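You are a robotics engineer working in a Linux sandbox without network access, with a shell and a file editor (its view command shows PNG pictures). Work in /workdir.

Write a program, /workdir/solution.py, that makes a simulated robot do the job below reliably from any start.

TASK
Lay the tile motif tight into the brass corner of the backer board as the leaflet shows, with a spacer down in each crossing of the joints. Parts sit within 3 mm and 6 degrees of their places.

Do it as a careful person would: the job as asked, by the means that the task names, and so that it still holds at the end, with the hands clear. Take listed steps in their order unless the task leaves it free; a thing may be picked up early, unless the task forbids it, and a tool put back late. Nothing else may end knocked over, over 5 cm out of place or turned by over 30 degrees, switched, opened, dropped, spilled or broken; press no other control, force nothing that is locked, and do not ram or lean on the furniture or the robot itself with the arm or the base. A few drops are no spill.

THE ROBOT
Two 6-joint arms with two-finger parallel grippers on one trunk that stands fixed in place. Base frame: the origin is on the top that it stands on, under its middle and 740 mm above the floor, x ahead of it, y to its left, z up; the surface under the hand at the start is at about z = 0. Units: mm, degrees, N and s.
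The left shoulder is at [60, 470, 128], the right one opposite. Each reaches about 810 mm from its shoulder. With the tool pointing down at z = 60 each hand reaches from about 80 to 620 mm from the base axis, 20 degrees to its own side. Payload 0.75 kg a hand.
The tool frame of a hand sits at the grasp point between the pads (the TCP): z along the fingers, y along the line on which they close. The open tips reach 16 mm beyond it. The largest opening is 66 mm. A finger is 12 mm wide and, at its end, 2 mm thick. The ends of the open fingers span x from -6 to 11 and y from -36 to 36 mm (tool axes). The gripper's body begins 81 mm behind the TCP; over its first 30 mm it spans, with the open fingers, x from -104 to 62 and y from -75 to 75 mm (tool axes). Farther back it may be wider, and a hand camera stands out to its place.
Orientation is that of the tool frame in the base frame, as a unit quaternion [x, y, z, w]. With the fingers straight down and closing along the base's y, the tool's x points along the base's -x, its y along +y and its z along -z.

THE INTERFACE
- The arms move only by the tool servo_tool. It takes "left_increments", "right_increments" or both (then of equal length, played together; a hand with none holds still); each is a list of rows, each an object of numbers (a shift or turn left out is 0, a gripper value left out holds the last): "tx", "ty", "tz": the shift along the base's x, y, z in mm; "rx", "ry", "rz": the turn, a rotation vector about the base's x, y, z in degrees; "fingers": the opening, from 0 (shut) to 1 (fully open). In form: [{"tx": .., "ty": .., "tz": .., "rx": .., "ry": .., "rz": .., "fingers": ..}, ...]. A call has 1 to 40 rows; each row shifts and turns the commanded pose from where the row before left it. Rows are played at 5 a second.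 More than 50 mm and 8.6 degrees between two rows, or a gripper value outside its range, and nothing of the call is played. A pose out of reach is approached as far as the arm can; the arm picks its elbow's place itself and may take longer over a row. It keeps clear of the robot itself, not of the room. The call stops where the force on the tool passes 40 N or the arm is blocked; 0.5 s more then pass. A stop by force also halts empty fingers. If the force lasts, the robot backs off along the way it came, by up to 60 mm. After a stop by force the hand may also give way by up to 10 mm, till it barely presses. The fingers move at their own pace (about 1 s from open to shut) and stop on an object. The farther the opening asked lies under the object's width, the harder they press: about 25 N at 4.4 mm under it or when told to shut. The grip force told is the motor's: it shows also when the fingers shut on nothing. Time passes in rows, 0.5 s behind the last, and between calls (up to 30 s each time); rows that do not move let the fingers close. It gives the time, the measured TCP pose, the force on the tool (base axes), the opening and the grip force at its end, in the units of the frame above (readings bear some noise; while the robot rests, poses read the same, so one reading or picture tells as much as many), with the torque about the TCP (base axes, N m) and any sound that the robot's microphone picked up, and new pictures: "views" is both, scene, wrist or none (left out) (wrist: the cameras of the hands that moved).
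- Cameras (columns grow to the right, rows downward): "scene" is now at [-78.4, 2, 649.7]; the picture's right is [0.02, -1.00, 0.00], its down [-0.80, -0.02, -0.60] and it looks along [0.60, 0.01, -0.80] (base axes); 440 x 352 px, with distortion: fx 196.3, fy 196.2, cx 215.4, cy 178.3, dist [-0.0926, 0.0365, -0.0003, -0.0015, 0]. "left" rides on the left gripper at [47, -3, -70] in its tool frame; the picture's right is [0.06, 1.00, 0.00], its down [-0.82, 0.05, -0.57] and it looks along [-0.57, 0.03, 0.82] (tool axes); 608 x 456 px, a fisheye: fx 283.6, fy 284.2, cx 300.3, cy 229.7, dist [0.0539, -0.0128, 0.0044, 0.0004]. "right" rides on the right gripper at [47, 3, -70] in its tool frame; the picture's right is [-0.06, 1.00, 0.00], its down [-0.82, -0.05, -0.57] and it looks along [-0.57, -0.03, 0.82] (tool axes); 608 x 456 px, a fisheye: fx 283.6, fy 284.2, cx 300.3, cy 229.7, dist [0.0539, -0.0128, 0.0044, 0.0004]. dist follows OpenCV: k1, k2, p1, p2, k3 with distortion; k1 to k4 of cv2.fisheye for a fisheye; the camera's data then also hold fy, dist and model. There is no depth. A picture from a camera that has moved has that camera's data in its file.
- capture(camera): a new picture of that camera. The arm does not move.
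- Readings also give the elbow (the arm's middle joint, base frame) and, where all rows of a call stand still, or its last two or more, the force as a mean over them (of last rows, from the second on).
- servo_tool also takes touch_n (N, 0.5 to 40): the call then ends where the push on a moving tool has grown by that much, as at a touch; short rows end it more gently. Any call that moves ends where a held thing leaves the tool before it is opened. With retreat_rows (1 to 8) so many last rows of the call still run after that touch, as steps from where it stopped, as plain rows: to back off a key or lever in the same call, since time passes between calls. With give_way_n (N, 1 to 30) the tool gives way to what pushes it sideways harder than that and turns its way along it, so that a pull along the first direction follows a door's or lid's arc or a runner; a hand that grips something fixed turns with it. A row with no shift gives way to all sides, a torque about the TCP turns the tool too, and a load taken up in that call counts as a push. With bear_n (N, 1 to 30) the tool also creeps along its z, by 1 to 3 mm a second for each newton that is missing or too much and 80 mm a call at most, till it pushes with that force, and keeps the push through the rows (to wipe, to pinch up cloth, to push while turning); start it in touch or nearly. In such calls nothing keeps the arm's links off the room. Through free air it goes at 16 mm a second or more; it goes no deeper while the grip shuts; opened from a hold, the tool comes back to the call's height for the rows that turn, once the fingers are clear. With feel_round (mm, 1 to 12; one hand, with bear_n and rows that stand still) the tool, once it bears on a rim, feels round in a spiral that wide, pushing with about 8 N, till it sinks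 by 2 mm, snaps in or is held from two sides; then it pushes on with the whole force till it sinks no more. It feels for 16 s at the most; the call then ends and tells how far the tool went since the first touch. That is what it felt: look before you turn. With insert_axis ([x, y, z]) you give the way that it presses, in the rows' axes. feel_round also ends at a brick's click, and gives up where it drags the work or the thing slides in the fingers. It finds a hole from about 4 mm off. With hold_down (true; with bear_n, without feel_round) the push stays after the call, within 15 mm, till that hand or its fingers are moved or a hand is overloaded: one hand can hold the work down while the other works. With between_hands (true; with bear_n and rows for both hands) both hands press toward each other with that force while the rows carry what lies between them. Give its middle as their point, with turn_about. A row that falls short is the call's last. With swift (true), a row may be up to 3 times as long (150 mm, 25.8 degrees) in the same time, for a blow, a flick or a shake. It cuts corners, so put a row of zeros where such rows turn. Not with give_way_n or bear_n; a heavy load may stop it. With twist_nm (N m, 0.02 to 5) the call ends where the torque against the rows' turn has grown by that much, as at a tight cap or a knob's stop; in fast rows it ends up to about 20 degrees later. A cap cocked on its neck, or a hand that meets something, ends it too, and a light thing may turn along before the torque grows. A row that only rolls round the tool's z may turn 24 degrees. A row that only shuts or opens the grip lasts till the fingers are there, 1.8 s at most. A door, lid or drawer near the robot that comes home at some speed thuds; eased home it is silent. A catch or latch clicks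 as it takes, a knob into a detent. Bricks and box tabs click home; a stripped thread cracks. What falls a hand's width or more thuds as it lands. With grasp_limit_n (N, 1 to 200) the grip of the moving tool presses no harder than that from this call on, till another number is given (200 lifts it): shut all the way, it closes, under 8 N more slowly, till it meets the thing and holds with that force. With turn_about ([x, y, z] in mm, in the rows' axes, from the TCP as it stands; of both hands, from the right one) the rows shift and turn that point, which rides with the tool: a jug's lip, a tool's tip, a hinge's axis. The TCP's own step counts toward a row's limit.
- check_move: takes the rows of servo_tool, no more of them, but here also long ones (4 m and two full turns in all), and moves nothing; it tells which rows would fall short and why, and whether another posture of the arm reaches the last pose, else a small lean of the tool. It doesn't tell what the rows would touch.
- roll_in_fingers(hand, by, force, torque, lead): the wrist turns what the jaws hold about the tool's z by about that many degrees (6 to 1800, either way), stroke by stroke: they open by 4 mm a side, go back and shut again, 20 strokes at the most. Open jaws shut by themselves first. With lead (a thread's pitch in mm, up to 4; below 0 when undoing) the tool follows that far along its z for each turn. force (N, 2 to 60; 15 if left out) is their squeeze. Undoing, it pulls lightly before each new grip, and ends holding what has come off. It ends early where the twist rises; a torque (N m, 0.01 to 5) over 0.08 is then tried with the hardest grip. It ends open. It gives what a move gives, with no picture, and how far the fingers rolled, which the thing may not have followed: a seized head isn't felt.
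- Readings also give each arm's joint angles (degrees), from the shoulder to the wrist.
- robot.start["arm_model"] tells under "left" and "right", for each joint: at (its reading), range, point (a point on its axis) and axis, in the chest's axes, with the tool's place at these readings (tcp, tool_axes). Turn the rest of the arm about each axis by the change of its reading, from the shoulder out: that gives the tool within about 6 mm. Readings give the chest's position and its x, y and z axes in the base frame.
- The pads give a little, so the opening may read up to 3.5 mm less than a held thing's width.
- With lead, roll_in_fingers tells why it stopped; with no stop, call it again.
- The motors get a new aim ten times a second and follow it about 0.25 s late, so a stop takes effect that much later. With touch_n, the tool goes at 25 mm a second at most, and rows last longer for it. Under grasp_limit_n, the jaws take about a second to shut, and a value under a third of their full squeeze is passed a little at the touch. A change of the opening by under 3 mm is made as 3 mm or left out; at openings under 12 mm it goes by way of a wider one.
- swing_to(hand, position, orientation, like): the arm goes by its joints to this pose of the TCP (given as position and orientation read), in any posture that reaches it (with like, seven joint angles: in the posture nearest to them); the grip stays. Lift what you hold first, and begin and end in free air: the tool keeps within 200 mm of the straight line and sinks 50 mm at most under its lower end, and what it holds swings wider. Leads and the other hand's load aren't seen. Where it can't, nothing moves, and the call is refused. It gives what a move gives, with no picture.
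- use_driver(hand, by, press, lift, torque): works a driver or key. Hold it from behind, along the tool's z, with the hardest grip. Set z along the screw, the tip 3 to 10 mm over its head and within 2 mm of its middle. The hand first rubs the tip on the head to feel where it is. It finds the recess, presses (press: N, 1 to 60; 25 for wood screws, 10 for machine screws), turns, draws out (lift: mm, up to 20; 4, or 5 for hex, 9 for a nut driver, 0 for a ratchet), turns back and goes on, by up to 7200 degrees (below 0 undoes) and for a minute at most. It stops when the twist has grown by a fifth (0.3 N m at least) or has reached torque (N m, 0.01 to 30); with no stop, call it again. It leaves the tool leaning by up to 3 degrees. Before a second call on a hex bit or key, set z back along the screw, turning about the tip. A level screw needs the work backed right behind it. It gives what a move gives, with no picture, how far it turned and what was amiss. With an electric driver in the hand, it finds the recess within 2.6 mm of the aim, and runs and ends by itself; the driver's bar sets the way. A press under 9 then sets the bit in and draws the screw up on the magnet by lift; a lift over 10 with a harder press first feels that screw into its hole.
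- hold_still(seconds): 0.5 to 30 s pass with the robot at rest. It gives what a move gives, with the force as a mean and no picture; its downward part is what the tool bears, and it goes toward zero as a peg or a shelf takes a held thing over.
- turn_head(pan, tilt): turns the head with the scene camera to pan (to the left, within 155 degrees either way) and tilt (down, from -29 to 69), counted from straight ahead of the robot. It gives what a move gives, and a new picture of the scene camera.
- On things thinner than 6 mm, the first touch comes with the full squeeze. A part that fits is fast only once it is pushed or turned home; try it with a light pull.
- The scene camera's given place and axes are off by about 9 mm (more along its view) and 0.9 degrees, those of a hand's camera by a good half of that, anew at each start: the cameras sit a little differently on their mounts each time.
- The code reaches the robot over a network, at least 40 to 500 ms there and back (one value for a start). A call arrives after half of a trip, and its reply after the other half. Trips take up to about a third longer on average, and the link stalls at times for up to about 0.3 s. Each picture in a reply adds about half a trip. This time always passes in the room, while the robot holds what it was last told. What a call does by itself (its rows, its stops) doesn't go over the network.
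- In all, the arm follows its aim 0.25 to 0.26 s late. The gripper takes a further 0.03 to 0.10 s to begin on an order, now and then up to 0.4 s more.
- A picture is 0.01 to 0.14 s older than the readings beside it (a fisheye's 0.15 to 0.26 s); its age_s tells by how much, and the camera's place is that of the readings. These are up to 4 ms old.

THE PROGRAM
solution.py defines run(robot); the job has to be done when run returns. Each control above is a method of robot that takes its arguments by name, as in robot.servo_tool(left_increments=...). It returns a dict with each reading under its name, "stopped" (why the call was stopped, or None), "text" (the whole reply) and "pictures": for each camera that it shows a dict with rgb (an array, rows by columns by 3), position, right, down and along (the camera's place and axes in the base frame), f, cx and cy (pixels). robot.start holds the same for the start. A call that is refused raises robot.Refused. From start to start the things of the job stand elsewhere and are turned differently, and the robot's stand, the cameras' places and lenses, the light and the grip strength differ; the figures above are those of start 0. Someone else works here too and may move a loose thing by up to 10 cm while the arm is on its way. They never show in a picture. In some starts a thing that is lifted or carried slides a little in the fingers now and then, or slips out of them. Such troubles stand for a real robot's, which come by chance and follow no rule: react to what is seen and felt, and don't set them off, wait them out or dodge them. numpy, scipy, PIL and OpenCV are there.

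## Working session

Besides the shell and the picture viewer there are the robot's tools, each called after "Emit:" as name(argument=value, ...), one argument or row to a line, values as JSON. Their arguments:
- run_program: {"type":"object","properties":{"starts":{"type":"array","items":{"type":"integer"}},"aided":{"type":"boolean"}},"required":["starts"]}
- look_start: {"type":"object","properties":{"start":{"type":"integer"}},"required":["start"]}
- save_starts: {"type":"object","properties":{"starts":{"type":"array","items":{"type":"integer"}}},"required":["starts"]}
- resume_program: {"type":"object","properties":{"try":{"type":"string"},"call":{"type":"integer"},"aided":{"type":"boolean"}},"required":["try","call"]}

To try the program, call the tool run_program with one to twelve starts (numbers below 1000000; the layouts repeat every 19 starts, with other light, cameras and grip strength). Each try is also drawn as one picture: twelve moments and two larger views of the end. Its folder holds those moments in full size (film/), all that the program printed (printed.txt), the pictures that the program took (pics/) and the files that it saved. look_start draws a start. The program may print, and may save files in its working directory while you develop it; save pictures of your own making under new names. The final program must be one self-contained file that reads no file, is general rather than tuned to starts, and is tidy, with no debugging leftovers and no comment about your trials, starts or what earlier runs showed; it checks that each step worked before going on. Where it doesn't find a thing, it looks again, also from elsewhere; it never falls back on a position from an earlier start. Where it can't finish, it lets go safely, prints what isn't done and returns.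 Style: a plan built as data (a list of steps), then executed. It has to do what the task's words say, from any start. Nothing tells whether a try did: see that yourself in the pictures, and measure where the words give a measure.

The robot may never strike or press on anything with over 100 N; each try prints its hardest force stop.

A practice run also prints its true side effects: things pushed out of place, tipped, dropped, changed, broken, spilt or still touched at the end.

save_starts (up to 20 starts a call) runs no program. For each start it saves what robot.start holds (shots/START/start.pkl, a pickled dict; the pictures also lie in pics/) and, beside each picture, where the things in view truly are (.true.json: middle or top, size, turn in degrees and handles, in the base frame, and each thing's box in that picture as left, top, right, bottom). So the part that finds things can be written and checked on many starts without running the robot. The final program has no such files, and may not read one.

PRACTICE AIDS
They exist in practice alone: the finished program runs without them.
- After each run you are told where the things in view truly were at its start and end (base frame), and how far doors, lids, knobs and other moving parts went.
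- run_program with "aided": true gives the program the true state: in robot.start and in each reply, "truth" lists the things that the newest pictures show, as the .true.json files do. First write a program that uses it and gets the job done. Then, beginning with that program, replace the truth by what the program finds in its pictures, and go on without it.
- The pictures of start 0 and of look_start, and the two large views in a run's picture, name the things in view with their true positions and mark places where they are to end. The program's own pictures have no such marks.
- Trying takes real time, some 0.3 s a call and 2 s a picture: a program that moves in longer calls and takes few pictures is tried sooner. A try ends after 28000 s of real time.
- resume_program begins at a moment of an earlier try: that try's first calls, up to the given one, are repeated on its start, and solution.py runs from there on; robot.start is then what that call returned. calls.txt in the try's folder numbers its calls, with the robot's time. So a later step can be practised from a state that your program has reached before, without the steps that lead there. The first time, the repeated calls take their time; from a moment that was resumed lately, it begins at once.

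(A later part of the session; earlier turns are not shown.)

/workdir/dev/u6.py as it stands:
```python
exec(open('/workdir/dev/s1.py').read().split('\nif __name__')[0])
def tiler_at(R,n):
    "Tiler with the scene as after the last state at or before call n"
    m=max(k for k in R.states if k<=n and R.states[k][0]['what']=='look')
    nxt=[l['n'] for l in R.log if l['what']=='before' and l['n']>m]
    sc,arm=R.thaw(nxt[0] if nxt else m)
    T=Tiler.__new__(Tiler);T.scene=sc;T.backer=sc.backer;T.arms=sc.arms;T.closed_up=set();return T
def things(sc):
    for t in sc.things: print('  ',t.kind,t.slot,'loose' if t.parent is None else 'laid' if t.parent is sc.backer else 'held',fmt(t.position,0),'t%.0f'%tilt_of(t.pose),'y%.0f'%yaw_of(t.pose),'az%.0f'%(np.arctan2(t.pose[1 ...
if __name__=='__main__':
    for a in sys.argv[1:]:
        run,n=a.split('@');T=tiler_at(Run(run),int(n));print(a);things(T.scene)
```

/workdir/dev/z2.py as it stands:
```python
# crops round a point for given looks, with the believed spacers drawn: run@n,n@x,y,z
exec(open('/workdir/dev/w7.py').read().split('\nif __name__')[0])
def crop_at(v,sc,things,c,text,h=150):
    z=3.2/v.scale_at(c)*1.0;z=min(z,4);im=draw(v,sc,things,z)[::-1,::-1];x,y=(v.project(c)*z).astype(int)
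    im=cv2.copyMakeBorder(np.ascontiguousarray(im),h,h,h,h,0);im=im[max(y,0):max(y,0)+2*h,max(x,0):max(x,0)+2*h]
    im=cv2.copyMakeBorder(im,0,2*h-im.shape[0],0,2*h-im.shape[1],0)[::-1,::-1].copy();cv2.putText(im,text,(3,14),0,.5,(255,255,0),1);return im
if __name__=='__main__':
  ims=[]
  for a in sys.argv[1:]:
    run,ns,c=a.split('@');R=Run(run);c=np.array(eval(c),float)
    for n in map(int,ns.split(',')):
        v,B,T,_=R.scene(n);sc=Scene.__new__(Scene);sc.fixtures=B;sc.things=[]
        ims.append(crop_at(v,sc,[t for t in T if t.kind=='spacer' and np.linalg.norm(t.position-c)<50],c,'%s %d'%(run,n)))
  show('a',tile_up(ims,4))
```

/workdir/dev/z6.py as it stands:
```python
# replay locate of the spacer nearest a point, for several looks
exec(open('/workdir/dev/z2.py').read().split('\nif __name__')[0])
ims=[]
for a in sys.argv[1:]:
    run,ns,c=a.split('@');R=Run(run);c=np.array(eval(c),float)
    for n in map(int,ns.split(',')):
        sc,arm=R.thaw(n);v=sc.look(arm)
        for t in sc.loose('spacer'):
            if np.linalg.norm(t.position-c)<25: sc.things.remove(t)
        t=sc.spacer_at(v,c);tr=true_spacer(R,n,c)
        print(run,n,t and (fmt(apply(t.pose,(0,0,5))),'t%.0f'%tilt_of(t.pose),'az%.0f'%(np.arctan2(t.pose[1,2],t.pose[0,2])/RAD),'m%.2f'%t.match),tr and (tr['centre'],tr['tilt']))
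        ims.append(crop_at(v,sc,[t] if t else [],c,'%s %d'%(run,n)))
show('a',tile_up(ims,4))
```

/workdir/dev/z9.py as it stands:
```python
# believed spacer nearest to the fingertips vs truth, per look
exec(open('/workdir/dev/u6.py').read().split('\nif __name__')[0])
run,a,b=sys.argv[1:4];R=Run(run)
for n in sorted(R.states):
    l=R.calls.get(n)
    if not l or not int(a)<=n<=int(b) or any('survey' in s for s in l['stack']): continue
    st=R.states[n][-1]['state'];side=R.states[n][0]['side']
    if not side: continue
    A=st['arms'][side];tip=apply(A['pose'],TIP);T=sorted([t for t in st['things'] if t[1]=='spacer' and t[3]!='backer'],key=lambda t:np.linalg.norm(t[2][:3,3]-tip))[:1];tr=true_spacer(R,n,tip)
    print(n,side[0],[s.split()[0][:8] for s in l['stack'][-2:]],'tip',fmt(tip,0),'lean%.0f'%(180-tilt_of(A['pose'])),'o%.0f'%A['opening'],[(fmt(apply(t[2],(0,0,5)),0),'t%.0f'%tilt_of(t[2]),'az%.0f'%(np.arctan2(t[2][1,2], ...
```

```bash
cd /workdir; python3 dev/z6.py 019:96@290,291,292,293,294,298,300,303@326,37,47 2>&1 | cut -c1-220; python3 dev/z9.py 019:99 380 545 2>&1 | cut -c1-220
```

```text
019:96 290 ('(325.0 35.5 49.2)', 't40', 'az-132', 'm0.81') ([326.0, 37.0, 47.0], 29)
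019:96 291 ('(327.3 37.5 48.1)', 't0', 'az27', 'm0.85') ([326.0, 37.0, 47.0], 29)
019:96 292 ('(327.9 39.7 48.6)', 't39', 'az-103', 'm0.85') ([326.0, 37.0, 47.0], 29)
019:96 293 ('(327.0 37.7 46.2)', 't112', 'az-84', 'm0.80') ([326.0, 37.0, 47.0], 29)
019:96 294 ('(327.5 38.8 48.0)', 't0', 'az26', 'm0.96') ([326.0, 37.0, 47.0], 29)
019:96 298 ('(326.1 34.4 48.4)', 't43', 'az-110', 'm0.89') ([326.0, 37.0, 47.0], 29)
019:96 300 ('(327.7 37.1 46.1)', 't119', 'az-107', 'm0.81') ([326.0, 37.0, 47.0], 29)
019:96 303 ('(327.2 36.3 46.6)', 't115', 'az-104', 'm0.82') ([326.0, 37.0, 47.0], 29)
380 r ['travel', 'cruise'] tip (450 -399 70) lean4 o35 [('(450 -403 37)', 't43', 'az99', 'm0.97')] ('(455 -400 37)', 44)
381 r ['fetch_sp', 'take_spa'] tip (451 -400 50) lean3 o21 [('(450 -403 36)', 't44', 'az99', 'm0.97')] ('(455 -400 37)', 44)
384 r ['take_spa', 'close_on'] tip (450 -400 65) lean4 o10 [('(451 -403 66)', 't44', 'az98', 'm0.96')] ('(456 -400 67)', 44)
385 r ['travel', 'cruise'] tip (289 -61 73) lean40 o10 [('(286 -59 71)', 't0', 'az-19', 'm0.85')] ('(291 -56 71)', 0)
386 r ['sink', 'lower'] tip (289 -61 52) lean40 o10 [('(286 -59 50)', 't0', 'az-8', 'm0.80')] ('(291 -56 50)', 0)
387 r ['set_spac', 'sink'] tip (288 -60 44) lean40 o10 [('(286 -58 43)', 't1', 'az-115', 'm0.87')] ('(291 -55 42)', 1)
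388 r ['set_spac', 'sink'] tip (288 -60 43) lean39 o10 [('(286 -58 41)', 't1', 'az-105', 'm0.89')] ('(290 -55 41)', 1)
390 r ['set_spac', 'let_go'] tip (289 -62 64) lean39 o22 [('(455 -272 33)', 't123', 'az167', 'm0.80')] ('(290 -56 41)', 0)
391 r ['travel', 'cruise'] tip (447 -271 84) lean15 o66 [('(452 -275 36)', 't1', 'az-33', 'm0.80')] ('(459 -273 28)', 77)
392 r ['travel', 'cruise'] tip (437 -266 62) lean39 o36 [('(451 -275 34)', 't118', 'az-88', 'm0.80')] ('(459 -273 28)', 77)
393 r ['travel', 'cruise'] tip (453 -293 57) lean42 o50 [('(455 -279 37)', 't53', 'az133', 'm0.80')] ('(459 -273 28)', 77)
394 r ['travel', 'cruise'] tip (448 -274 68) lean13 o36 [('(455 -277 34)', 't115', 'az135', 'm0.80')] ('(459 -273 28)', 77)
395 r ['travel', 'cruise'] tip (444 -268 58) lean39 o50 [('(454 -273 34)', 't118', 'az-0', 'm0.80')] ('(459 -273 28)', 77)
396 r ['travel', 'cruise'] tip (458 -277 66) lean11 o50 [('(457 -276 36)', 't3', 'az-36', 'm0.80')] ('(459 -273 28)', 77)
397 r ['travel', 'cruise'] tip (443 -271 67) lean38 o36 [('(451 -275 34)', 't119', 'az-86', 'm0.80')] ('(459 -273 28)', 77)
398 r ['travel', 'cruise'] tip (453 -294 58) lean43 o50 [('(455 -279 37)', 't54', 'az134', 'm0.80')] ('(459 -273 28)', 77)
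399 r ['travel', 'cruise'] tip (449 -273 69) lean14 o36 [('(455 -278 37)', 't57', 'az137', 'm0.80')] ('(459 -273 28)', 77)
400 r ['fetch_sp', 'take_spa'] tip (450 -273 51) lean17 o21 [('(454 -275 21)', 't180', 'az-10', 'm0.80')] ('(459 -273 28)', 77)
401 r ['travel', 'cruise'] tip (438 -275 57) lean32 o39 [('(455 -277 29)', 't1', 'az-91', 'm0.80')] ('(459 -273 28)', 77)
402 r ['travel', 'cruise'] tip (439 -270 57) lean40 o36 [('(451 -276 34)', 't118', 'az-87', 'm0.80')] ('(459 -273 28)', 77)
403 r ['travel', 'cruise'] tip (453 -294 59) lean43 o50 [('(455 -280 37)', 't54', 'az147', 'm0.80')] ('(459 -273 28)', 77)
415 r ['travel', 'cruise'] tip (451 -269 83) lean15 o66 [('(454 -272 34)', 't122', 'az167', 'm0.80')] ('(459 -273 28)', 77)
416 r ['travel', 'cruise'] tip (441 -267 60) lean38 o50 [('(449 -276 34)', 't119', 'az-80', 'm0.80')] ('(459 -273 28)', 77)
417 r ['travel', 'cruise'] tip (458 -292 58) lean44 o50 [('(455 -278 37)', 't59', 'az142', 'm0.80')] ('(459 -273 28)', 77)
418 r ['travel', 'cruise'] tip (448 -268 68) lean20 o36 [('(454 -276 34)', 't115', 'az133', 'm0.80')] ('(459 -273 28)', 77)
419 r ['travel', 'cruise'] tip (443 -266 59) lean39 o50 [('(454 -273 34)', 't119', 'az-1', 'm0.80')] ('(459 -273 28)', 77)
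420 r ['travel', 'cruise'] tip (457 -275 66) lean11 o50 [('(458 -276 37)', 't56', 'az120', 'm0.80')] ('(459 -273 28)', 77)
421 r ['travel', 'cruise'] tip (452 -266 70) lean16 o36 [('(455 -277 37)', 't60', 'az138', 'm0.80')] ('(459 -273 28)', 77)
422 r ['travel', 'cruise'] tip (445 -268 67) lean20 o36 [('(454 -275 34)', 't115', 'az133', 'm0.80')] ('(459 -273 28)', 77)
423 r ['travel', 'cruise'] tip (445 -263 61) lean39 o50 [('(454 -273 34)', 't119', 'az-2', 'm0.80')] ('(459 -273 28)', 77)
424 r ['travel', 'cruise'] tip (457 -278 66) lean15 o50 [('(459 -277 36)', 't47', 'az126', 'm0.80')] ('(459 -273 28)', 77)
425 r ['travel', 'cruise'] tip (452 -272 70) lean11 o36 [('(455 -279 37)', 't56', 'az145', 'm0.80')] ('(459 -273 28)', 77)
426 r ['travel', 'cruise'] tip (448 -270 69) lean17 o36 [('(455 -276 34)', 't116', 'az141', 'm0.80')] ('(459 -273 28)', 77)
437 r ['travel', 'cruise'] tip (452 -267 81) lean15 o66 [('(454 -272 34)', 't121', 'az168', 'm0.80')] ('(459 -273 28)', 77)
438 r ['travel', 'cruise'] tip (440 -265 55) lean45 o50 [('(449 -276 34)', 't118', 'az-79', 'm0.80')] ('(459 -273 28)', 77)
439 r ['travel', 'cruise'] tip (458 -290 57) lean44 o50 [('(457 -278 37)', 't56', 'az135', 'm0.80')] ('(459 -273 28)', 77)
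440 r ['travel', 'cruise'] tip (442 -273 67) lean25 o36 [('(452 -277 34)', 't111', 'az122', 'm0.80')] ('(459 -273 28)', 77)
441 r ['travel', 'cruise'] tip (443 -267 62) lean35 o50 [('(453 -276 34)', 't122', 'az123', 'm0.80')] ('(459 -273 28)', 77)
442 r ['fetch_sp', 'take_spa'] tip (450 -272 44) lean46 o35 [('(453 -276 34)', 't122', 'az-105', 'm0.80')] ('(459 -273 28)', 77)
443 r ['travel', 'cruise'] tip (448 -289 57) lean39 o50 [('(456 -274 21)', 't178', 'az104', 'm0.80')] ('(459 -273 28)', 77)
444 r ['travel', 'cruise'] tip (444 -263 58) lean31 o39 [('(454 -273 34)', 't119', 'az2', 'm0.80')] ('(459 -273 28)', 77)
445 r ['travel', 'cruise'] tip (455 -275 66) lean11 o50 [('(459 -276 37)', 't59', 'az125', 'm0.80')] ('(459 -273 28)', 77)
446 r ['travel', 'cruise'] tip (445 -267 67) lean24 o36 [('(452 -276 34)', 't117', 'az120', 'm0.80')] ('(459 -273 28)', 77)
447 r ['travel', 'cruise'] tip (444 -263 60) lean41 o50 [('(454 -272 34)', 't119', 'az-9', 'm0.80')] ('(459 -273 28)', 77)
448 r ['travel', 'cruise'] tip (460 -280 65) lean22 o50 [('(454 -275 29)', 't5', 'az39', 'm0.80')] ('(459 -273 28)', 77)
449 r ['travel', 'cruise'] tip (444 -288 59) lean35 o36 [('(456 -275 21)', 't178', 'az-92', 'm0.80')] ('(459 -273 28)', 77)
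461 r ['travel', 'cruise'] tip (452 -270 83) lean15 o66 [('(455 -272 34)', 't122', 'az168', 'm0.80')] ('(459 -273 28)', 77)
462 r ['travel', 'cruise'] tip (442 -266 60) lean38 o50 [('(450 -276 34)', 't119', 'az-82', 'm0.80')] ('(459 -273 28)', 77)
463 r ['travel', 'cruise'] tip (454 -290 63) lean35 o50 [('(456 -278 37)', 't57', 'az132', 'm0.80')] ('(459 -273 28)', 77)
464 r ['travel', 'cruise'] tip (444 -273 70) lean19 o36 [('(454 -277 34)', 't118', 'az130', 'm0.80')] ('(459 -273 28)', 77)
465 r ['travel', 'cruise'] tip (444 -264 60) lean42 o50 [('(454 -273 34)', 't118', 'az-7', 'm0.80')] ('(459 -273 28)', 77)
466 r ['travel', 'cruise'] tip (456 -276 67) lean11 o50 [('(457 -277 37)', 't58', 'az133', 'm0.80')] ('(459 -273 28)', 77)
467 r ['travel', 'cruise'] tip (445 -270 69) lean21 o36 [('(453 -276 34)', 't115', 'az130', 'm0.80')] ('(459 -273 28)', 77)
468 r ['travel', 'cruise'] tip (444 -264 61) lean39 o50 [('(454 -273 34)', 't119', 'az-4', 'm0.80')] ('(459 -273 28)', 77)
469 r ['travel', 'cruise'] tip (457 -278 68) lean13 o50 [('(458 -278 37)', 't56', 'az133', 'm0.80')] ('(459 -273 28)', 77)
470 r ['travel', 'cruise'] tip (444 -273 71) lean22 o36 [('(453 -277 34)', 't117', 'az126', 'm0.80')] ('(459 -273 28)', 77)
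471 r ['travel', 'cruise'] tip (444 -265 61) lean40 o50 [('(455 -273 34)', 't119', 'az-10', 'm0.80')] ('(459 -273 28)', 77)
472 r ['travel', 'cruise'] tip (458 -275 69) lean10 o50 [('(459 -277 37)', 't60', 'az126', 'm0.80')] ('(459 -273 28)', 77)
483 r ['travel', 'cruise'] tip (452 -270 85) lean15 o66 [('(454 -274 36)', 't2', 'az119', 'm0.80')] ('(459 -273 28)', 77)
484 r ['travel', 'cruise'] tip (465 -291 68) lean38 o36 [('(454 -273 21)', 't178', 'az94', 'm0.80')] ('(459 -273 28)', 77)
485 r ['travel', 'cruise'] tip (444 -264 60) lean30 o39 [('(453 -274 34)', 't118', 'az1', 'm0.80')] ('(459 -273 28)', 77)
486 r ['travel', 'cruise'] tip (456 -280 67) lean15 o50 [('(453 -276 33)', 't120', 'az129', 'm0.80')] ('(459 -273 28)', 77)
487 r ['travel', 'cruise'] tip (443 -262 60) lean44 o50 [('(454 -272 34)', 't119', 'az-5', 'm0.80')] ('(459 -273 28)', 77)
488 r ['travel', 'cruise'] tip (459 -283 66) lean25 o50 [('(453 -278 34)', 't115', 'az123', 'm0.80')] ('(459 -273 28)', 77)
489 r ['travel', 'cruise'] tip (443 -266 61) lean40 o50 [('(453 -273 34)', 't118', 'az-4', 'm0.80')] ('(459 -273 28)', 77)
490 r ['travel', 'cruise'] tip (458 -281 65) lean24 o50 [('(454 -276 34)', 't116', 'az135', 'm0.80')] ('(459 -273 28)', 77)
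491 r ['travel', 'cruise'] tip (441 -265 61) lean40 o50 [('(452 -274 34)', 't118', 'az-92', 'm0.80')] ('(459 -273 28)', 77)
492 r ['travel', 'cruise'] tip (447 -291 61) lean42 o50 [('(455 -273 21)', 't178', 'az147', 'm0.80')] ('(459 -273 28)', 77)
493 r ['travel', 'cruise'] tip (439 -266 57) lean37 o39 [('(451 -275 34)', 't119', 'az-87', 'm0.80')] ('(459 -273 28)', 77)
494 r ['travel', 'cruise'] tip (449 -293 59) lean43 o50 [('(456 -271 21)', 't179', 'az121', 'm0.80')] ('(459 -273 28)', 77)
506 r ['travel', 'cruise'] tip (449 -271 84) lean15 o66 [('(454 -273 33)', 't123', 'az166', 'm0.80')] ('(459 -273 28)', 77)
507 r ['travel', 'cruise'] tip (439 -269 61) lean39 o50 [('(449 -276 34)', 't119', 'az-81', 'm0.80')] ('(459 -273 28)', 77)
508 r ['travel', 'cruise'] tip (455 -294 60) lean44 o50 [('(456 -280 37)', 't54', 'az136', 'm0.80')] ('(459 -273 28)', 77)
509 r ['travel', 'cruise'] tip (444 -276 70) lean19 o36 [('(453 -279 34)', 't118', 'az117', 'm0.80')] ('(459 -273 28)', 77)
510 r ['travel', 'cruise'] tip (443 -266 60) lean42 o50 [('(454 -272 34)', 't118', 'az-8', 'm0.80')] ('(459 -273 28)', 77)
511 r ['travel', 'cruise'] tip (461 -283 65) lean30 o50 [('(454 -276 29)', 't4', 'az91', 'm0.80')] ('(459 -273 28)', 77)
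512 r ['travel', 'cruise'] tip (435 -277 59) lean40 o36 [('(455 -276 29)', 't1', 'az-99', 'm0.80')] ('(459 -273 28)', 77)
513 r ['fetch_sp', 'take_spa'] tip (448 -277 43) lean40 o21 [('(448 -276 34)', 't114', 'az122', 'm0.80')] ('(459 -273 28)', 77)
514 r ['travel', 'cruise'] tip (440 -264 62) lean38 o50 [('(454 -276 34)', 't117', 'az-104', 'm0.80')] ('(459 -273 28)', 77)
515 r ['travel', 'cruise'] tip (448 -293 60) lean41 o50 [('(456 -274 21)', 't178', 'az82', 'm0.80')] ('(459 -273 28)', 77)
516 r ['travel', 'cruise'] tip (444 -265 59) lean31 o39 [('(454 -274 34)', 't118', 'az3', 'm0.80')] ('(459 -273 28)', 77)
517 r ['travel', 'cruise'] tip (455 -282 68) lean16 o50 [('(452 -277 34)', 't117', 'az123', 'm0.80')] ('(459 -273 28)', 77)
518 r ['travel', 'cruise'] tip (444 -264 61) lean41 o50 [('(454 -272 34)', 't119', 'az-9', 'm0.80')] ('(459 -273 28)', 77)
530 r ['travel', 'cruise'] tip (450 -269 85) lean15 o66 [('(454 -274 36)', 't2', 'az112', 'm0.80')] ('(459 -273 28)', 77)
531 r ['travel', 'cruise'] tip (464 -291 66) lean38 o36 [('(454 -273 21)', 't177', 'az93', 'm0.80')] ('(459 -273 28)', 77)
532 r ['travel', 'cruise'] tip (443 -266 60) lean29 o39 [('(453 -274 34)', 't117', 'az2', 'm0.80')] ('(459 -273 28)', 77)
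533 r ['travel', 'cruise'] tip (455 -281 67) lean16 o50 [('(452 -277 34)', 't114', 'az122', 'm0.80')] ('(459 -273 28)', 77)
534 r ['travel', 'cruise'] tip (441 -268 60) lean38 o50 [('(453 -276 34)', 't120', 'az133', 'm0.80')] ('(459 -273 28)', 77)
535 r ['fetch_sp', 'take_spa'] tip (450 -274 46) lean44 o35 [('(454 -276 34)', 't118', 'az15', 'm0.80')] ('(459 -273 28)', 77)
536 r ['travel', 'cruise'] tip (456 -284 66) lean17 o49 [('(453 -276 34)', 't118', 'az126', 'm0.80')] ('(459 -273 28)', 77)
537 r ['travel', 'cruise'] tip (445 -267 64) lean34 o49 [('(454 -276 34)', 't116', 'az135', 'm0.80')] ('(459 -273 28)', 77)
538 r ['fetch_sp', 'take_spa'] tip (454 -274 45) lean32 o35 [('(453 -276 34)', 't121', 'az132', 'm0.80')] ('(459 -273 28)', 77)
```

View /workdir/view/a.png

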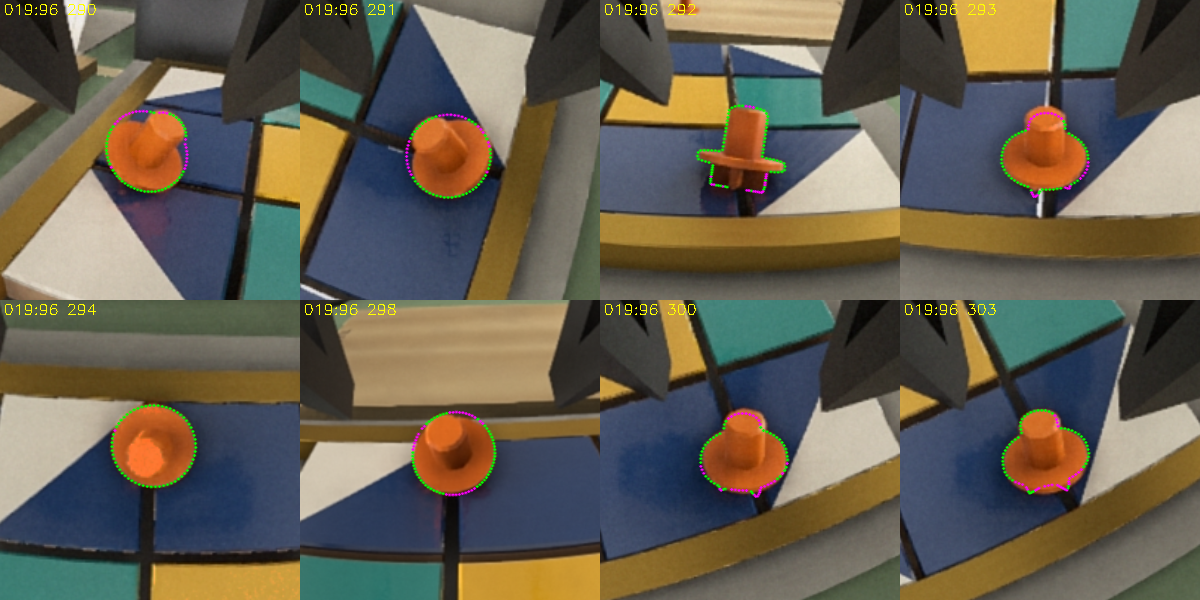

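```bash
cd /workdir; python3 dev/z6.py 019:99@391,392,393,394,395,396,400,401@456,-275,28 2>&1 | cut -c1-220; cat src/b_*.py
```

```text
019:99 391 ('(448.7 -276.7 36.6)', 't44', 'az-146', 'm0.73') ([459.0, -273.0, 28.0], 77)
019:99 392 ('(451.2 -275.3 34.1)', 't118', 'az-88', 'm0.69') ([459.0, -273.0, 28.0], 77)
019:99 393 ('(454.8 -279.5 37.3)', 't54', 'az131', 'm0.66') ([459.0, -273.0, 28.0], 77)
019:99 394 ('(454.9 -278.1 37.1)', 't56', 'az136', 'm0.72') ([459.0, -273.0, 28.0], 77)
019:99 395 ('(453.6 -273.4 33.8)', 't118', 'az-0', 'm0.70') ([459.0, -273.0, 28.0], 77)
019:99 396 ('(459.4 -276.2 37.2)', 't58', 'az127', 'm0.74') ([459.0, -273.0, 28.0], 77)
019:99 400 ('(454.9 -276.3 34.2)', 't117', 'az135', 'm0.70') ([459.0, -273.0, 28.0], 77)
019:99 401 ('(454.9 -276.8 28.5)', 't1', 'az-102', 'm0.70') ([459.0, -273.0, 28.0], 77)
# ---------------------------------------------------------------------------------- pictures

TABLE_RGB = np.array([115.0, 130.0, 100.0])


def above(x, level, soft):
    return np.clip((x - level) / (2 * soft) + 0.5, 0, 1)


def below(x, level, soft):
    return 1 - above(x, level, soft)


# How well a colour fits each class, from r = log(R/G), b = log(B/G) and the brightness l,
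# in a picture that is balanced on the green of the table.
COLOURS = {
    "blue": lambda r, b, l: above(b - r, 0.26, 0.08) * above(b, 0.1, 0.06) * above(r, -0.6, 0.1),
    "teal": lambda r, b, l: below(r, -0.36, 0.1) * below(b, 0.1, 0.08) * above(b - r, 0.1, 0.1),
    "yellow": lambda r, b, l: below(b, -0.68, 0.12) * below(r, 0.5, 0.08) * above(r, 0.03, 0.05)
    * below(b + 1.3 * r, -0.3, 0.12),
    "orange": lambda r, b, l: np.maximum(
        above(r + 0.35 * b, 0.2, 0.06) * below(b + 0.3 * r, 0.02, 0.06),
        above(r, 0.09, 0.03) * above(r + b, 0.04, 0.02) * below(b, 0.03, 0.03)
        * above(l, 0.75, 0.1)),
    "table": lambda r, b, l: below(r, 0.5, 0.08) * above(r, -0.35, 0.08) * below(b, -0.15, 0.05),
    "wood": lambda r, b, l: above(r, 0.09, 0.03) * below(r, 0.48, 0.08) * below(b, -0.22, 0.05)
    * above(b + 1.3 * r, -0.35, 0.12),
    "clay": lambda r, b, l: above(r + 0.5 * b, 0.045, 0.02) * below(r, 0.34, 0.04)
    * below(b, -0.17, 0.04) * above(l, 0.3, 0.08),
    "grey": lambda r, b, l: neutral(r, b) * above(l, 0.55, 0.15) * below(l, 1.75, 0.2),
    "white": lambda r, b, l: neutral(r, b) * (0.6 * above(l, 0.8, 0.15) + 0.4 * above(l, 1.4, 0.2)),
    "dark": lambda r, b, l: below(np.hypot(r - 0.03, b + 0.04), 0.2, 0.08) * below(l, 0.85, 0.2),
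}
# These may mirror a window, and then show only as pale faces beside dark joints.
GLAZES = ("blue", "teal", "yellow")


def neutral(r, b):
    return below(np.abs(r - 0.04), 0.09, 0.04) * below(np.abs(b + 0.07), 0.16, 0.05)


def colour_fit(name, rgb):
    c = np.log(rgb + 8)
    return COLOURS[name](c[..., 0] - c[..., 1], c[..., 2] - c[..., 1], rgb[..., 1] / TABLE_RGB[1])


class View:
    """A picture with its lens, its camera's pose and what the robot itself hides in it."""

    def __init__(self, picture, gain=None):
        self.focal = np.array([picture["f"], picture["fy"]])
        self.middle = np.array([picture["cx"], picture["cy"]])
        self.dist = np.asarray(picture["dist"], float)
        self.fisheye = picture["model"] == "fisheye"
        axes = np.array([picture["right"], picture["down"], picture["along"]], float).T
        self.pose = pose(picture["position"], Rotation.from_matrix(axes).as_matrix())
        raw = np.asarray(picture["rgb"], np.float32)[..., :3]
        self.gain = self.balance(raw, gain)
        self.rgb = (raw * self.gain).astype(np.float32)
        # Where the sensor is at its limit, warm colours are redder than they show.
        warm = below(self.rgb[..., 2] / (self.rgb[..., 1] + 1), 0.63, 0.05)
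        self.rgb[..., 0] *= 1 + 0.2 * above(raw[..., 0], 250, 4) * warm
        self.glare = above(raw.min(-1), 235, 10)
        self.hidden = np.zeros(raw.shape[:2], np.float32)
        if self.fisheye:
            self.hidden[:] = 1
            cv2.circle(self.hidden, tuple(int(v) for v in self.middle), 312, 0, -1)
        self.maps = {}

    @staticmethod
    def balance(raw, earlier):
        c = raw[::3, ::3].reshape(-1, 3) + 1
        r, b = np.log(c[:, 0] / c[:, 1]), np.log(c[:, 2] / c[:, 1])
        table = c[(r < -0.04) & (r > -0.3) & (b < -0.14) & (b > -0.5) & (c[:, 1] > 45)]
        if earlier is not None and len(table) < 3000:
            return earlier
        if len(table) < 30:
            return np.ones(3)
        hue = np.median(table / table[:, 1:2], axis=0)
        return TABLE_RGB / (hue * np.percentile(table[:, 1], 60))

    def colour(self, name, blur=1):
        """How well each pixel fits a colour class."""
        if (name, blur) not in self.maps:
            self.maps[name, blur] = (colour_fit(name, self.rgb).astype(np.float32) if blur == 1
                                     else cv2.blur(self.colour(name), (blur, blur)))
        return self.maps[name, blur]

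    def pixels(self, p):
        """Pixels of points given in the camera's frame."""
        k = self.dist
        if self.fisheye:
            radius = np.hypot(p[..., 0], p[..., 1]) + 1e-9
            angle = np.arctan2(radius, p[..., 2])
            s = angle * angle
            bent = angle * (1 + s * (k[0] + s * (k[1] + s * (k[2] + s * k[3]))))
            return p[..., :2] * (bent / radius)[..., None] * self.focal + self.middle
        depth = np.maximum(p[..., 2], 1.0)
        x, y = np.clip(p[..., 0] / depth, -3, 3), np.clip(p[..., 1] / depth, -3, 3)
        s = x * x + y * y
        g = 1 + s * (k[0] + s * (k[1] + s * k[4]))
        bent = np.stack([x * g + 2 * k[2] * x * y + k[3] * (s + 2 * x * x),
                         y * g + k[2] * (s + 2 * y * y) + 2 * k[3] * x * y], -1)
        return bent * self.focal + self.middle

    @property
    def eye(self):
        return self.pose[:3, 3]

    def scale_at(self, point):
        """Pixels to the millimetre at a point."""
        return self.focal[0] / np.linalg.norm(point - self.eye)

    def project(self, points):
        return self.pixels(apply(inv(self.pose), points))

    def rays(self, pixels):
        """Unit directions of pixels in the base frame."""
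        d = (np.asarray(pixels, float).reshape(-1, 2) - self.middle) / self.focal
        if self.fisheye:
            k, bent = self.dist, np.linalg.norm(d, axis=1) + 1e-9
            angle = bent
            for _ in range(8):
                s = angle * angle
                angle = bent / (1 + s * (k[0] + s * (k[1] + s * (k[2] + s * k[3]))))
            local = np.c_[d * (np.sin(angle) / bent)[:, None], np.cos(angle)]
        else:
            local = np.c_[d, np.ones(len(d))]
            for _ in range(12):
                local[:, :2] += d - (self.pixels(local) - self.middle) / self.focal
        return unit(local) @ self.pose[:3, :3].T

    def on_plane(self, pixels, height):
        rays = self.rays(pixels)
        reach = (height - self.pose[2, 3]) / np.minimum(rays[:, 2], -0.02)
        return self.pose[:3, 3] + rays * reach[:, None]

    @staticmethod
    def sample(image, pixels, outside=0.0):
        uv = np.asarray(pixels, np.float32)
        if not uv.size:
            return np.zeros(uv.shape[:-1] + image.shape[2:])
        rows = uv.reshape(-1, uv.shape[-2], 2)
        out = cv2.remap(image, rows[..., 0], rows[..., 1], cv2.INTER_LINEAR,
                        borderMode=cv2.BORDER_CONSTANT, borderValue=(outside,) * 3)
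        return out.reshape(uv.shape[:-1] + image.shape[2:])

    def shows(self, pixels):
        return self.sample(self.hidden, pixels, 1.0) < 0.05

    def hide(self, points, margin=2):
        """Masks the convex hull of points."""
        hull = cv2.convexHull(np.clip(self.project(points), -999, 1999).astype(np.float32))
        hull = hull.round().astype(np.int32)
        cv2.fillConvexPoly(self.hidden, hull, 1)
        cv2.polylines(self.hidden, [hull], True, 1, 2 * margin + 1)

    @contextlib.contextmanager
    def without(self, things, margin):
        """Masks these things for a while."""
        before = self.hidden.copy()
        for thing in things:
            thing.mask(self, margin)
        yield
        self.hidden = before


# ---------------------------------------------------------------------------------- edge fits

class Body:
    """A rigid thing, which may ride on a parent.

    doubt is the covariance of its shift and turn in the parent's axes, before a fit and after.
    """

    boxes = ()
    fringe = 0.0

    def __init__(self, frame, parent=None):
        self.parent = parent
        self.pose = frame
        self.doubt = self.doubt_after = np.zeros((6, 6))
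        self.seen = self.expected = self.match = 0
        self.sides = {}

    @property
    def pose(self):
        return self.local if self.parent is None else self.parent.pose @ self.local

    @pose.setter
    def pose(self, frame):
        self.local = frame if self.parent is None else inv(self.parent.pose) @ frame

    @property
    def position(self):
        return self.pose[:3, 3]

    @property
    def share(self):
        """The part of its expected edges that the last fit found."""
        return self.seen / max(self.expected, 1)

    def ride_on(self, parent):
        frame = self.pose
        self.parent = parent
        self.pose = frame

    def lines(self, eye):
        """The edges seen from the eye: (from, to, inward direction, colour within, name)."""
        return []

    def samples(self, view):
        """Own points along the edges, their pixels, outward normals, colours and edge names."""
        frame = self.pose
        a, b, within, colours, names = map(np.array, zip(*self.lines(apply(inv(frame), view.eye))))
        ends = view.project(apply(frame, [a, (a + b) / 2, b]))
        length = np.linalg.norm(np.diff(ends, axis=0), axis=2).sum(0)
        counts = np.clip(length / 4, 3, 45).astype(int)
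        margins = np.minimum(0.3, 3 / np.maximum(length, 1))
        along = np.concatenate([np.linspace(m, 1 - m, n) for m, n in zip(margins, counts)])
        line = np.repeat(np.arange(len(a)), counts)
        points = a[line] + along[:, None] * (b - a)[line]
        uv, ahead, inside = view.project(
            apply(frame, [points, points + 0.1 * unit(b - a)[line], points + 0.1 * within[line]]))
        normal = unit(ahead - uv)[:, ::-1] * (1, -1)
        normal *= -np.sign((normal * (inside - uv)).sum(1))[:, None]
        return points, uv, normal, colours[line], names[line]

    def play(self, view, points, found, normal):
        """By how many pixels the edges that were found may fairly miss their samples."""
        return np.zeros(len(points))

    def distance(self, points):
        local = apply(inv(self.pose), points)
        return np.min([box_distance(local, *box) for box in self.boxes], axis=0)

    def hides(self, eye, points):
        to_local = inv(self.pose)
        eye, points = apply(to_local, eye), apply(to_local, points)
        return np.any([box_hides(eye, points, *box) for box in self.boxes], axis=0)


def rectangle(half_x, half_y):
    return [(-half_x, -half_y), (half_x, -half_y), (half_x, half_y), (-half_x, half_y)]


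def outline(eye, corners, top, foot, colours, grazing=0.0):
    """Silhouette lines of an upright prism whose corners run anticlockwise.

    The foot of a face that is seen at a slope under grazing is left out.
    """
    lines = []
    colours = [colours] * len(corners) if isinstance(colours, str) else colours
    for i, (a, b) in enumerate(zip(corners, corners[1:] + corners[:1])):
        inward = unit([a[1] - b[1], b[0] - a[0], 0])
        outside = (a - eye[:2]) @ inward[:2]
        if not 0 < outside < grazing * (eye[2] - foot):
            z = foot if outside > 0 else top
            lines.append(((*a, z), (*b, z), inward, colours[i], str(i)))
    return lines


def edge_samples(view, body, others=()):
    """The samples of a body's edges that nothing hides."""
    samples = body.samples(view)
    points, uv, normal = samples[:3]
    keep = view.shows(uv + 2 * normal) & view.shows(uv - 2 * normal)
    lifted = apply(body.pose, points) + UP * 0.7
    for other in others:
        if other is not body:
            keep &= ~other.hides(view.eye, lifted)
    return [values[keep] for values in samples]


def match_edges(view, uv, normal, colours, window):
    """Looks along each normal for the border of the colour within. Gives offsets and weights."""
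    if not len(uv):
        return np.zeros(0), np.zeros(0)
    pad = 4
    offsets = np.arange(-window - pad, window + pad + 1)
    at = uv[:, None] + offsets[None, :, None] * normal[:, None]
    side = np.c_[normal[:, 1], -normal[:, 0]][:, None] * 1.2
    rgb = sum(view.sample(view.rgb, at + k * side) for k in (-1, 0, 1)) / 3
    count = 2 * window + 1

    def part(values, k):
        return values[:, pad + k:pad + k + count]

    inner, outer = (part(rgb, -2) + part(rgb, -3)) / 2, (part(rgb, 2) + part(rgb, 3)) / 2
    change = np.linalg.norm(np.log(inner + 15) - np.log(outer + 15), axis=-1)
    way = unit(inner - outer)
    slope = [((part(rgb, k - 1) - part(rgb, k + 1)) * way).sum(-1) for k in (-1, 0, 1)]
    score = above(change, 0.22, 0.14) * ((slope[1] >= slope[0]) & (slope[1] > slope[2]))
    score *= np.clip(slope[1] / (np.linalg.norm(inner - outer, axis=-1) + 1e-6), 0, 0.7) / 0.7
    free = view.shows(at)
    score *= part(free, -2) & part(free, 2)
    for name in set(colours):
        rows = colours == name
        alike = colour_fit(name, outer[rows])
        brighter = inner[rows][..., 1] > outer[rows][..., 1]
        if name == "white":
            alike = np.where(brighter, 0.3 * alike, 1.0)
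        elif name in ("wood", "grey"):
            alike = np.where(inner[rows][..., 1] > 1.25 * outer[rows][..., 1], 0.3 * alike, alike)
        elif name == "dark":
            alike = np.where(brighter, alike, 0.3 * alike)
        suits = colour_fit(name, inner[rows]) * (1 - 0.9 * alike)
        if name in GLAZES:
            pale = inner[rows].min(-1)
            by_joint = below(outer[rows].max(-1), 0.5 * pale, 10)
            suits = np.maximum(suits, above(pale, 95, 10) * by_joint)
        score[rows] *= suits
    best = (score * np.exp(-0.5 * (offsets[pad:-pad] / (window + 0.5)) ** 2)).argmax(1)
    rows = np.arange(len(uv))
    before, peak, after = (s[rows, best] for s in slope)
    fine = np.clip(0.5 * (before - after) / np.minimum(before - 2 * peak + after, -1e-6), -1, 1)
    return best - window + fine, above(score[rows, best], 0.25, 0.15)


def fit(view, bodies, windows, blockers=(), prior=None, pivot=None, guess=()):
    """Moves the bodies, and with a prior also the camera, onto the picture's edges.

    prior is the covariance of the camera's step about the pivot and of the first bodies' steps,
    and guess what these begin as. Gives all the steps and their covariance.
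    """
    pivot = view.eye.copy() if pivot is None else pivot
    doubt = block_diag(np.zeros((6, 6)), *(body.doubt for body in bodies))
    if prior is not None:
        doubt[:len(prior), :len(prior)] = prior
    belief = np.linalg.inv(doubt + 1e-8 * np.eye(len(doubt)))
    first, first_camera = [b.local for b in bodies], view.pose
    state = np.r_[guess, np.zeros(len(doubt) - len(guess))].reshape(-1, 6)

    def take_steps():
        view.pose = pose(pivot) @ from_twist(state[0]) @ pose(-pivot) @ first_camera
        for moved, frame, step in zip(bodies, first, state[1:]):
            moved.local = stepped(frame, step)

    take_steps()
    for window in windows:
        matches = []
        for body in bodies:
            points, uv, normal, colours, names = edge_samples(view, body, [*bodies, *blockers])
            reach = max(window, int(body.fringe * view.scale_at(body.position)))
            offset, weight = match_edges(view, uv, normal, colours, reach)
            found = uv + offset[:, None] * normal
            play = body.play(view, points, found, normal)
            matches.append((points, found, normal, weight, play, names, names[:, None] == names))
        for scale in np.maximum(window * np.array([1.0, 0.6, 0.35, 0.2]), 0.6):
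            stiffness, pull = belief.copy(), -belief @ state.ravel()
            for body, (points, found, normal, weight, play, names, alike) in zip(bodies, matches):
                world = apply(body.pose, points)
                local = apply(inv(view.pose), world)
                uv = view.pixels(local)
                miss = ((found - uv) * normal).sum(1)
                slope = ((view.pixels(local + 0.01 * np.eye(3)[:, None]) - uv) * normal).sum(2).T
                slope = slope @ view.pose[:3, :3].T / 0.01
                rows = np.zeros((len(points),) + state.shape)
                rows[:, 0] = -np.c_[slope, np.cross(world - pivot - state[0, :3], slope) * RAD]
                mover = body
                while mover in bodies:
                    axes = np.eye(3) if mover.parent is None else mover.parent.pose[:3, :3]
                    turn = np.cross(world - mover.position, slope) * RAD
                    rows[:, 1 + bodies.index(mover)] = np.c_[slope @ axes, turn @ axes]
                    mover = mover.parent
                rows = rows.reshape(len(points), state.size)
                w = weight / (1 + (miss / (scale + play)) ** 2) ** 2
                w /= 0.3 + (0.03 + 0.3 * play ** 2) * (alike @ w) + 0.1 * scale ** 2
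                stiffness += rows.T @ (rows * w[:, None])
                pull += rows.T @ (miss * w)
                good = (weight > 0.3) & (np.abs(miss) < 1.2 + play)
                body.seen, body.expected = int(good.sum()), len(points)
                body.sides = {name: int(good[names == name].sum()) for name in set(names)}
            state += np.linalg.solve(stiffness, pull).reshape(state.shape)
            take_steps()
    covariance = np.linalg.inv(stiffness)
    for i, body in enumerate(bodies, 1):
        body.doubt_after = covariance[6 * i:6 * i + 6, 6 * i:6 * i + 6]
    return state.ravel(), covariance


def contrast(view, at, normal, colours, reach):
    """How much better each sample's colour fits within its edge than outside, and if it shows."""
    inner, outer = at - normal * reach, at + normal * reach
    gain = np.zeros(at.shape[:-1])
    for name in set(colours):
        rows, image = colours == name, view.colour(name, int(reach) | 1)
        gain[:, rows] = view.sample(image, inner[:, rows]) - view.sample(image, outer[:, rows])
    shown = view.shows(inner) & view.shows(outer)
    return gain * shown, shown


def gathered(view, bodies, blockers, count):
    """About so many samples of the bodies' edges: base-frame points, normals and colours."""
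    samples = [edge_samples(view, body, [*bodies, *blockers]) for body in bodies]
    points = np.vstack([apply(body.pose, own[0]) for body, own in zip(bodies, samples)])
    some = slice(None, None, max(len(points) // count, 1))
    return [points[some]] + [np.concatenate([own[k] for own in samples])[some] for k in (2, 3)]


def search(view, bodies, frames, span, step, blockers=()):
    """Tries the first body, with its riders, at these poses, each shifted level by up to span.

    Gives the best pose near each of them, the best first.
    """
    first, found = bodies[0].local, []
    steps = np.arange(-round(span / step), round(span / step) + 1) * step
    shifts = grid(steps, steps, [0.0])
    for frame in frames:
        bodies[0].pose = frame
        points, normal, colours = gathered(view, bodies, blockers, 40 * len(bodies))
        score = np.zeros(1)
        if len(points) >= 8:
            reach = max(step * view.scale_at(frame[:3, 3]), 1.5)
            at = view.project(points + shifts[:, None])
            gain, shown = contrast(view, at, normal, colours, reach)
            score = gain.sum(1) / (shown.sum(1) + 10)
        found.append((score.max(), shifted(frame, shifts[score.argmax()])))
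    bodies[0].local = first
    return [frame for _, frame in sorted(found, key=lambda pair: -pair[0])]


def align(view, bodies, prior, pivot):
    """Draws steps of the camera about the pivot, and gives those that suit the picture best."""
    points, normal, colours = gathered(view, bodies, (), 150)
    chance, belief = np.random.default_rng(0), np.linalg.inv(prior)
    best = np.zeros((1, 6))
    for spread, reach in ((1.2, 12), (0.5, 7), (0.25, 4), (0.12, 3)):
        steps = chance.multivariate_normal(np.zeros(6), prior * spread ** 2, 1500)
        steps += best[np.arange(len(steps)) % len(best)]
        rots = Rotation.from_rotvec(steps[:, 3:] * RAD).as_matrix()
        at = view.project((points - pivot - steps[:, None, :3]) @ rots + pivot)
        score = contrast(view, at, normal, colours, reach)[0].sum(1)
        score -= ((steps @ belief) * steps).sum(1) / 2
        best = steps[np.argsort(-score)[:10]]
    return best[0]
```

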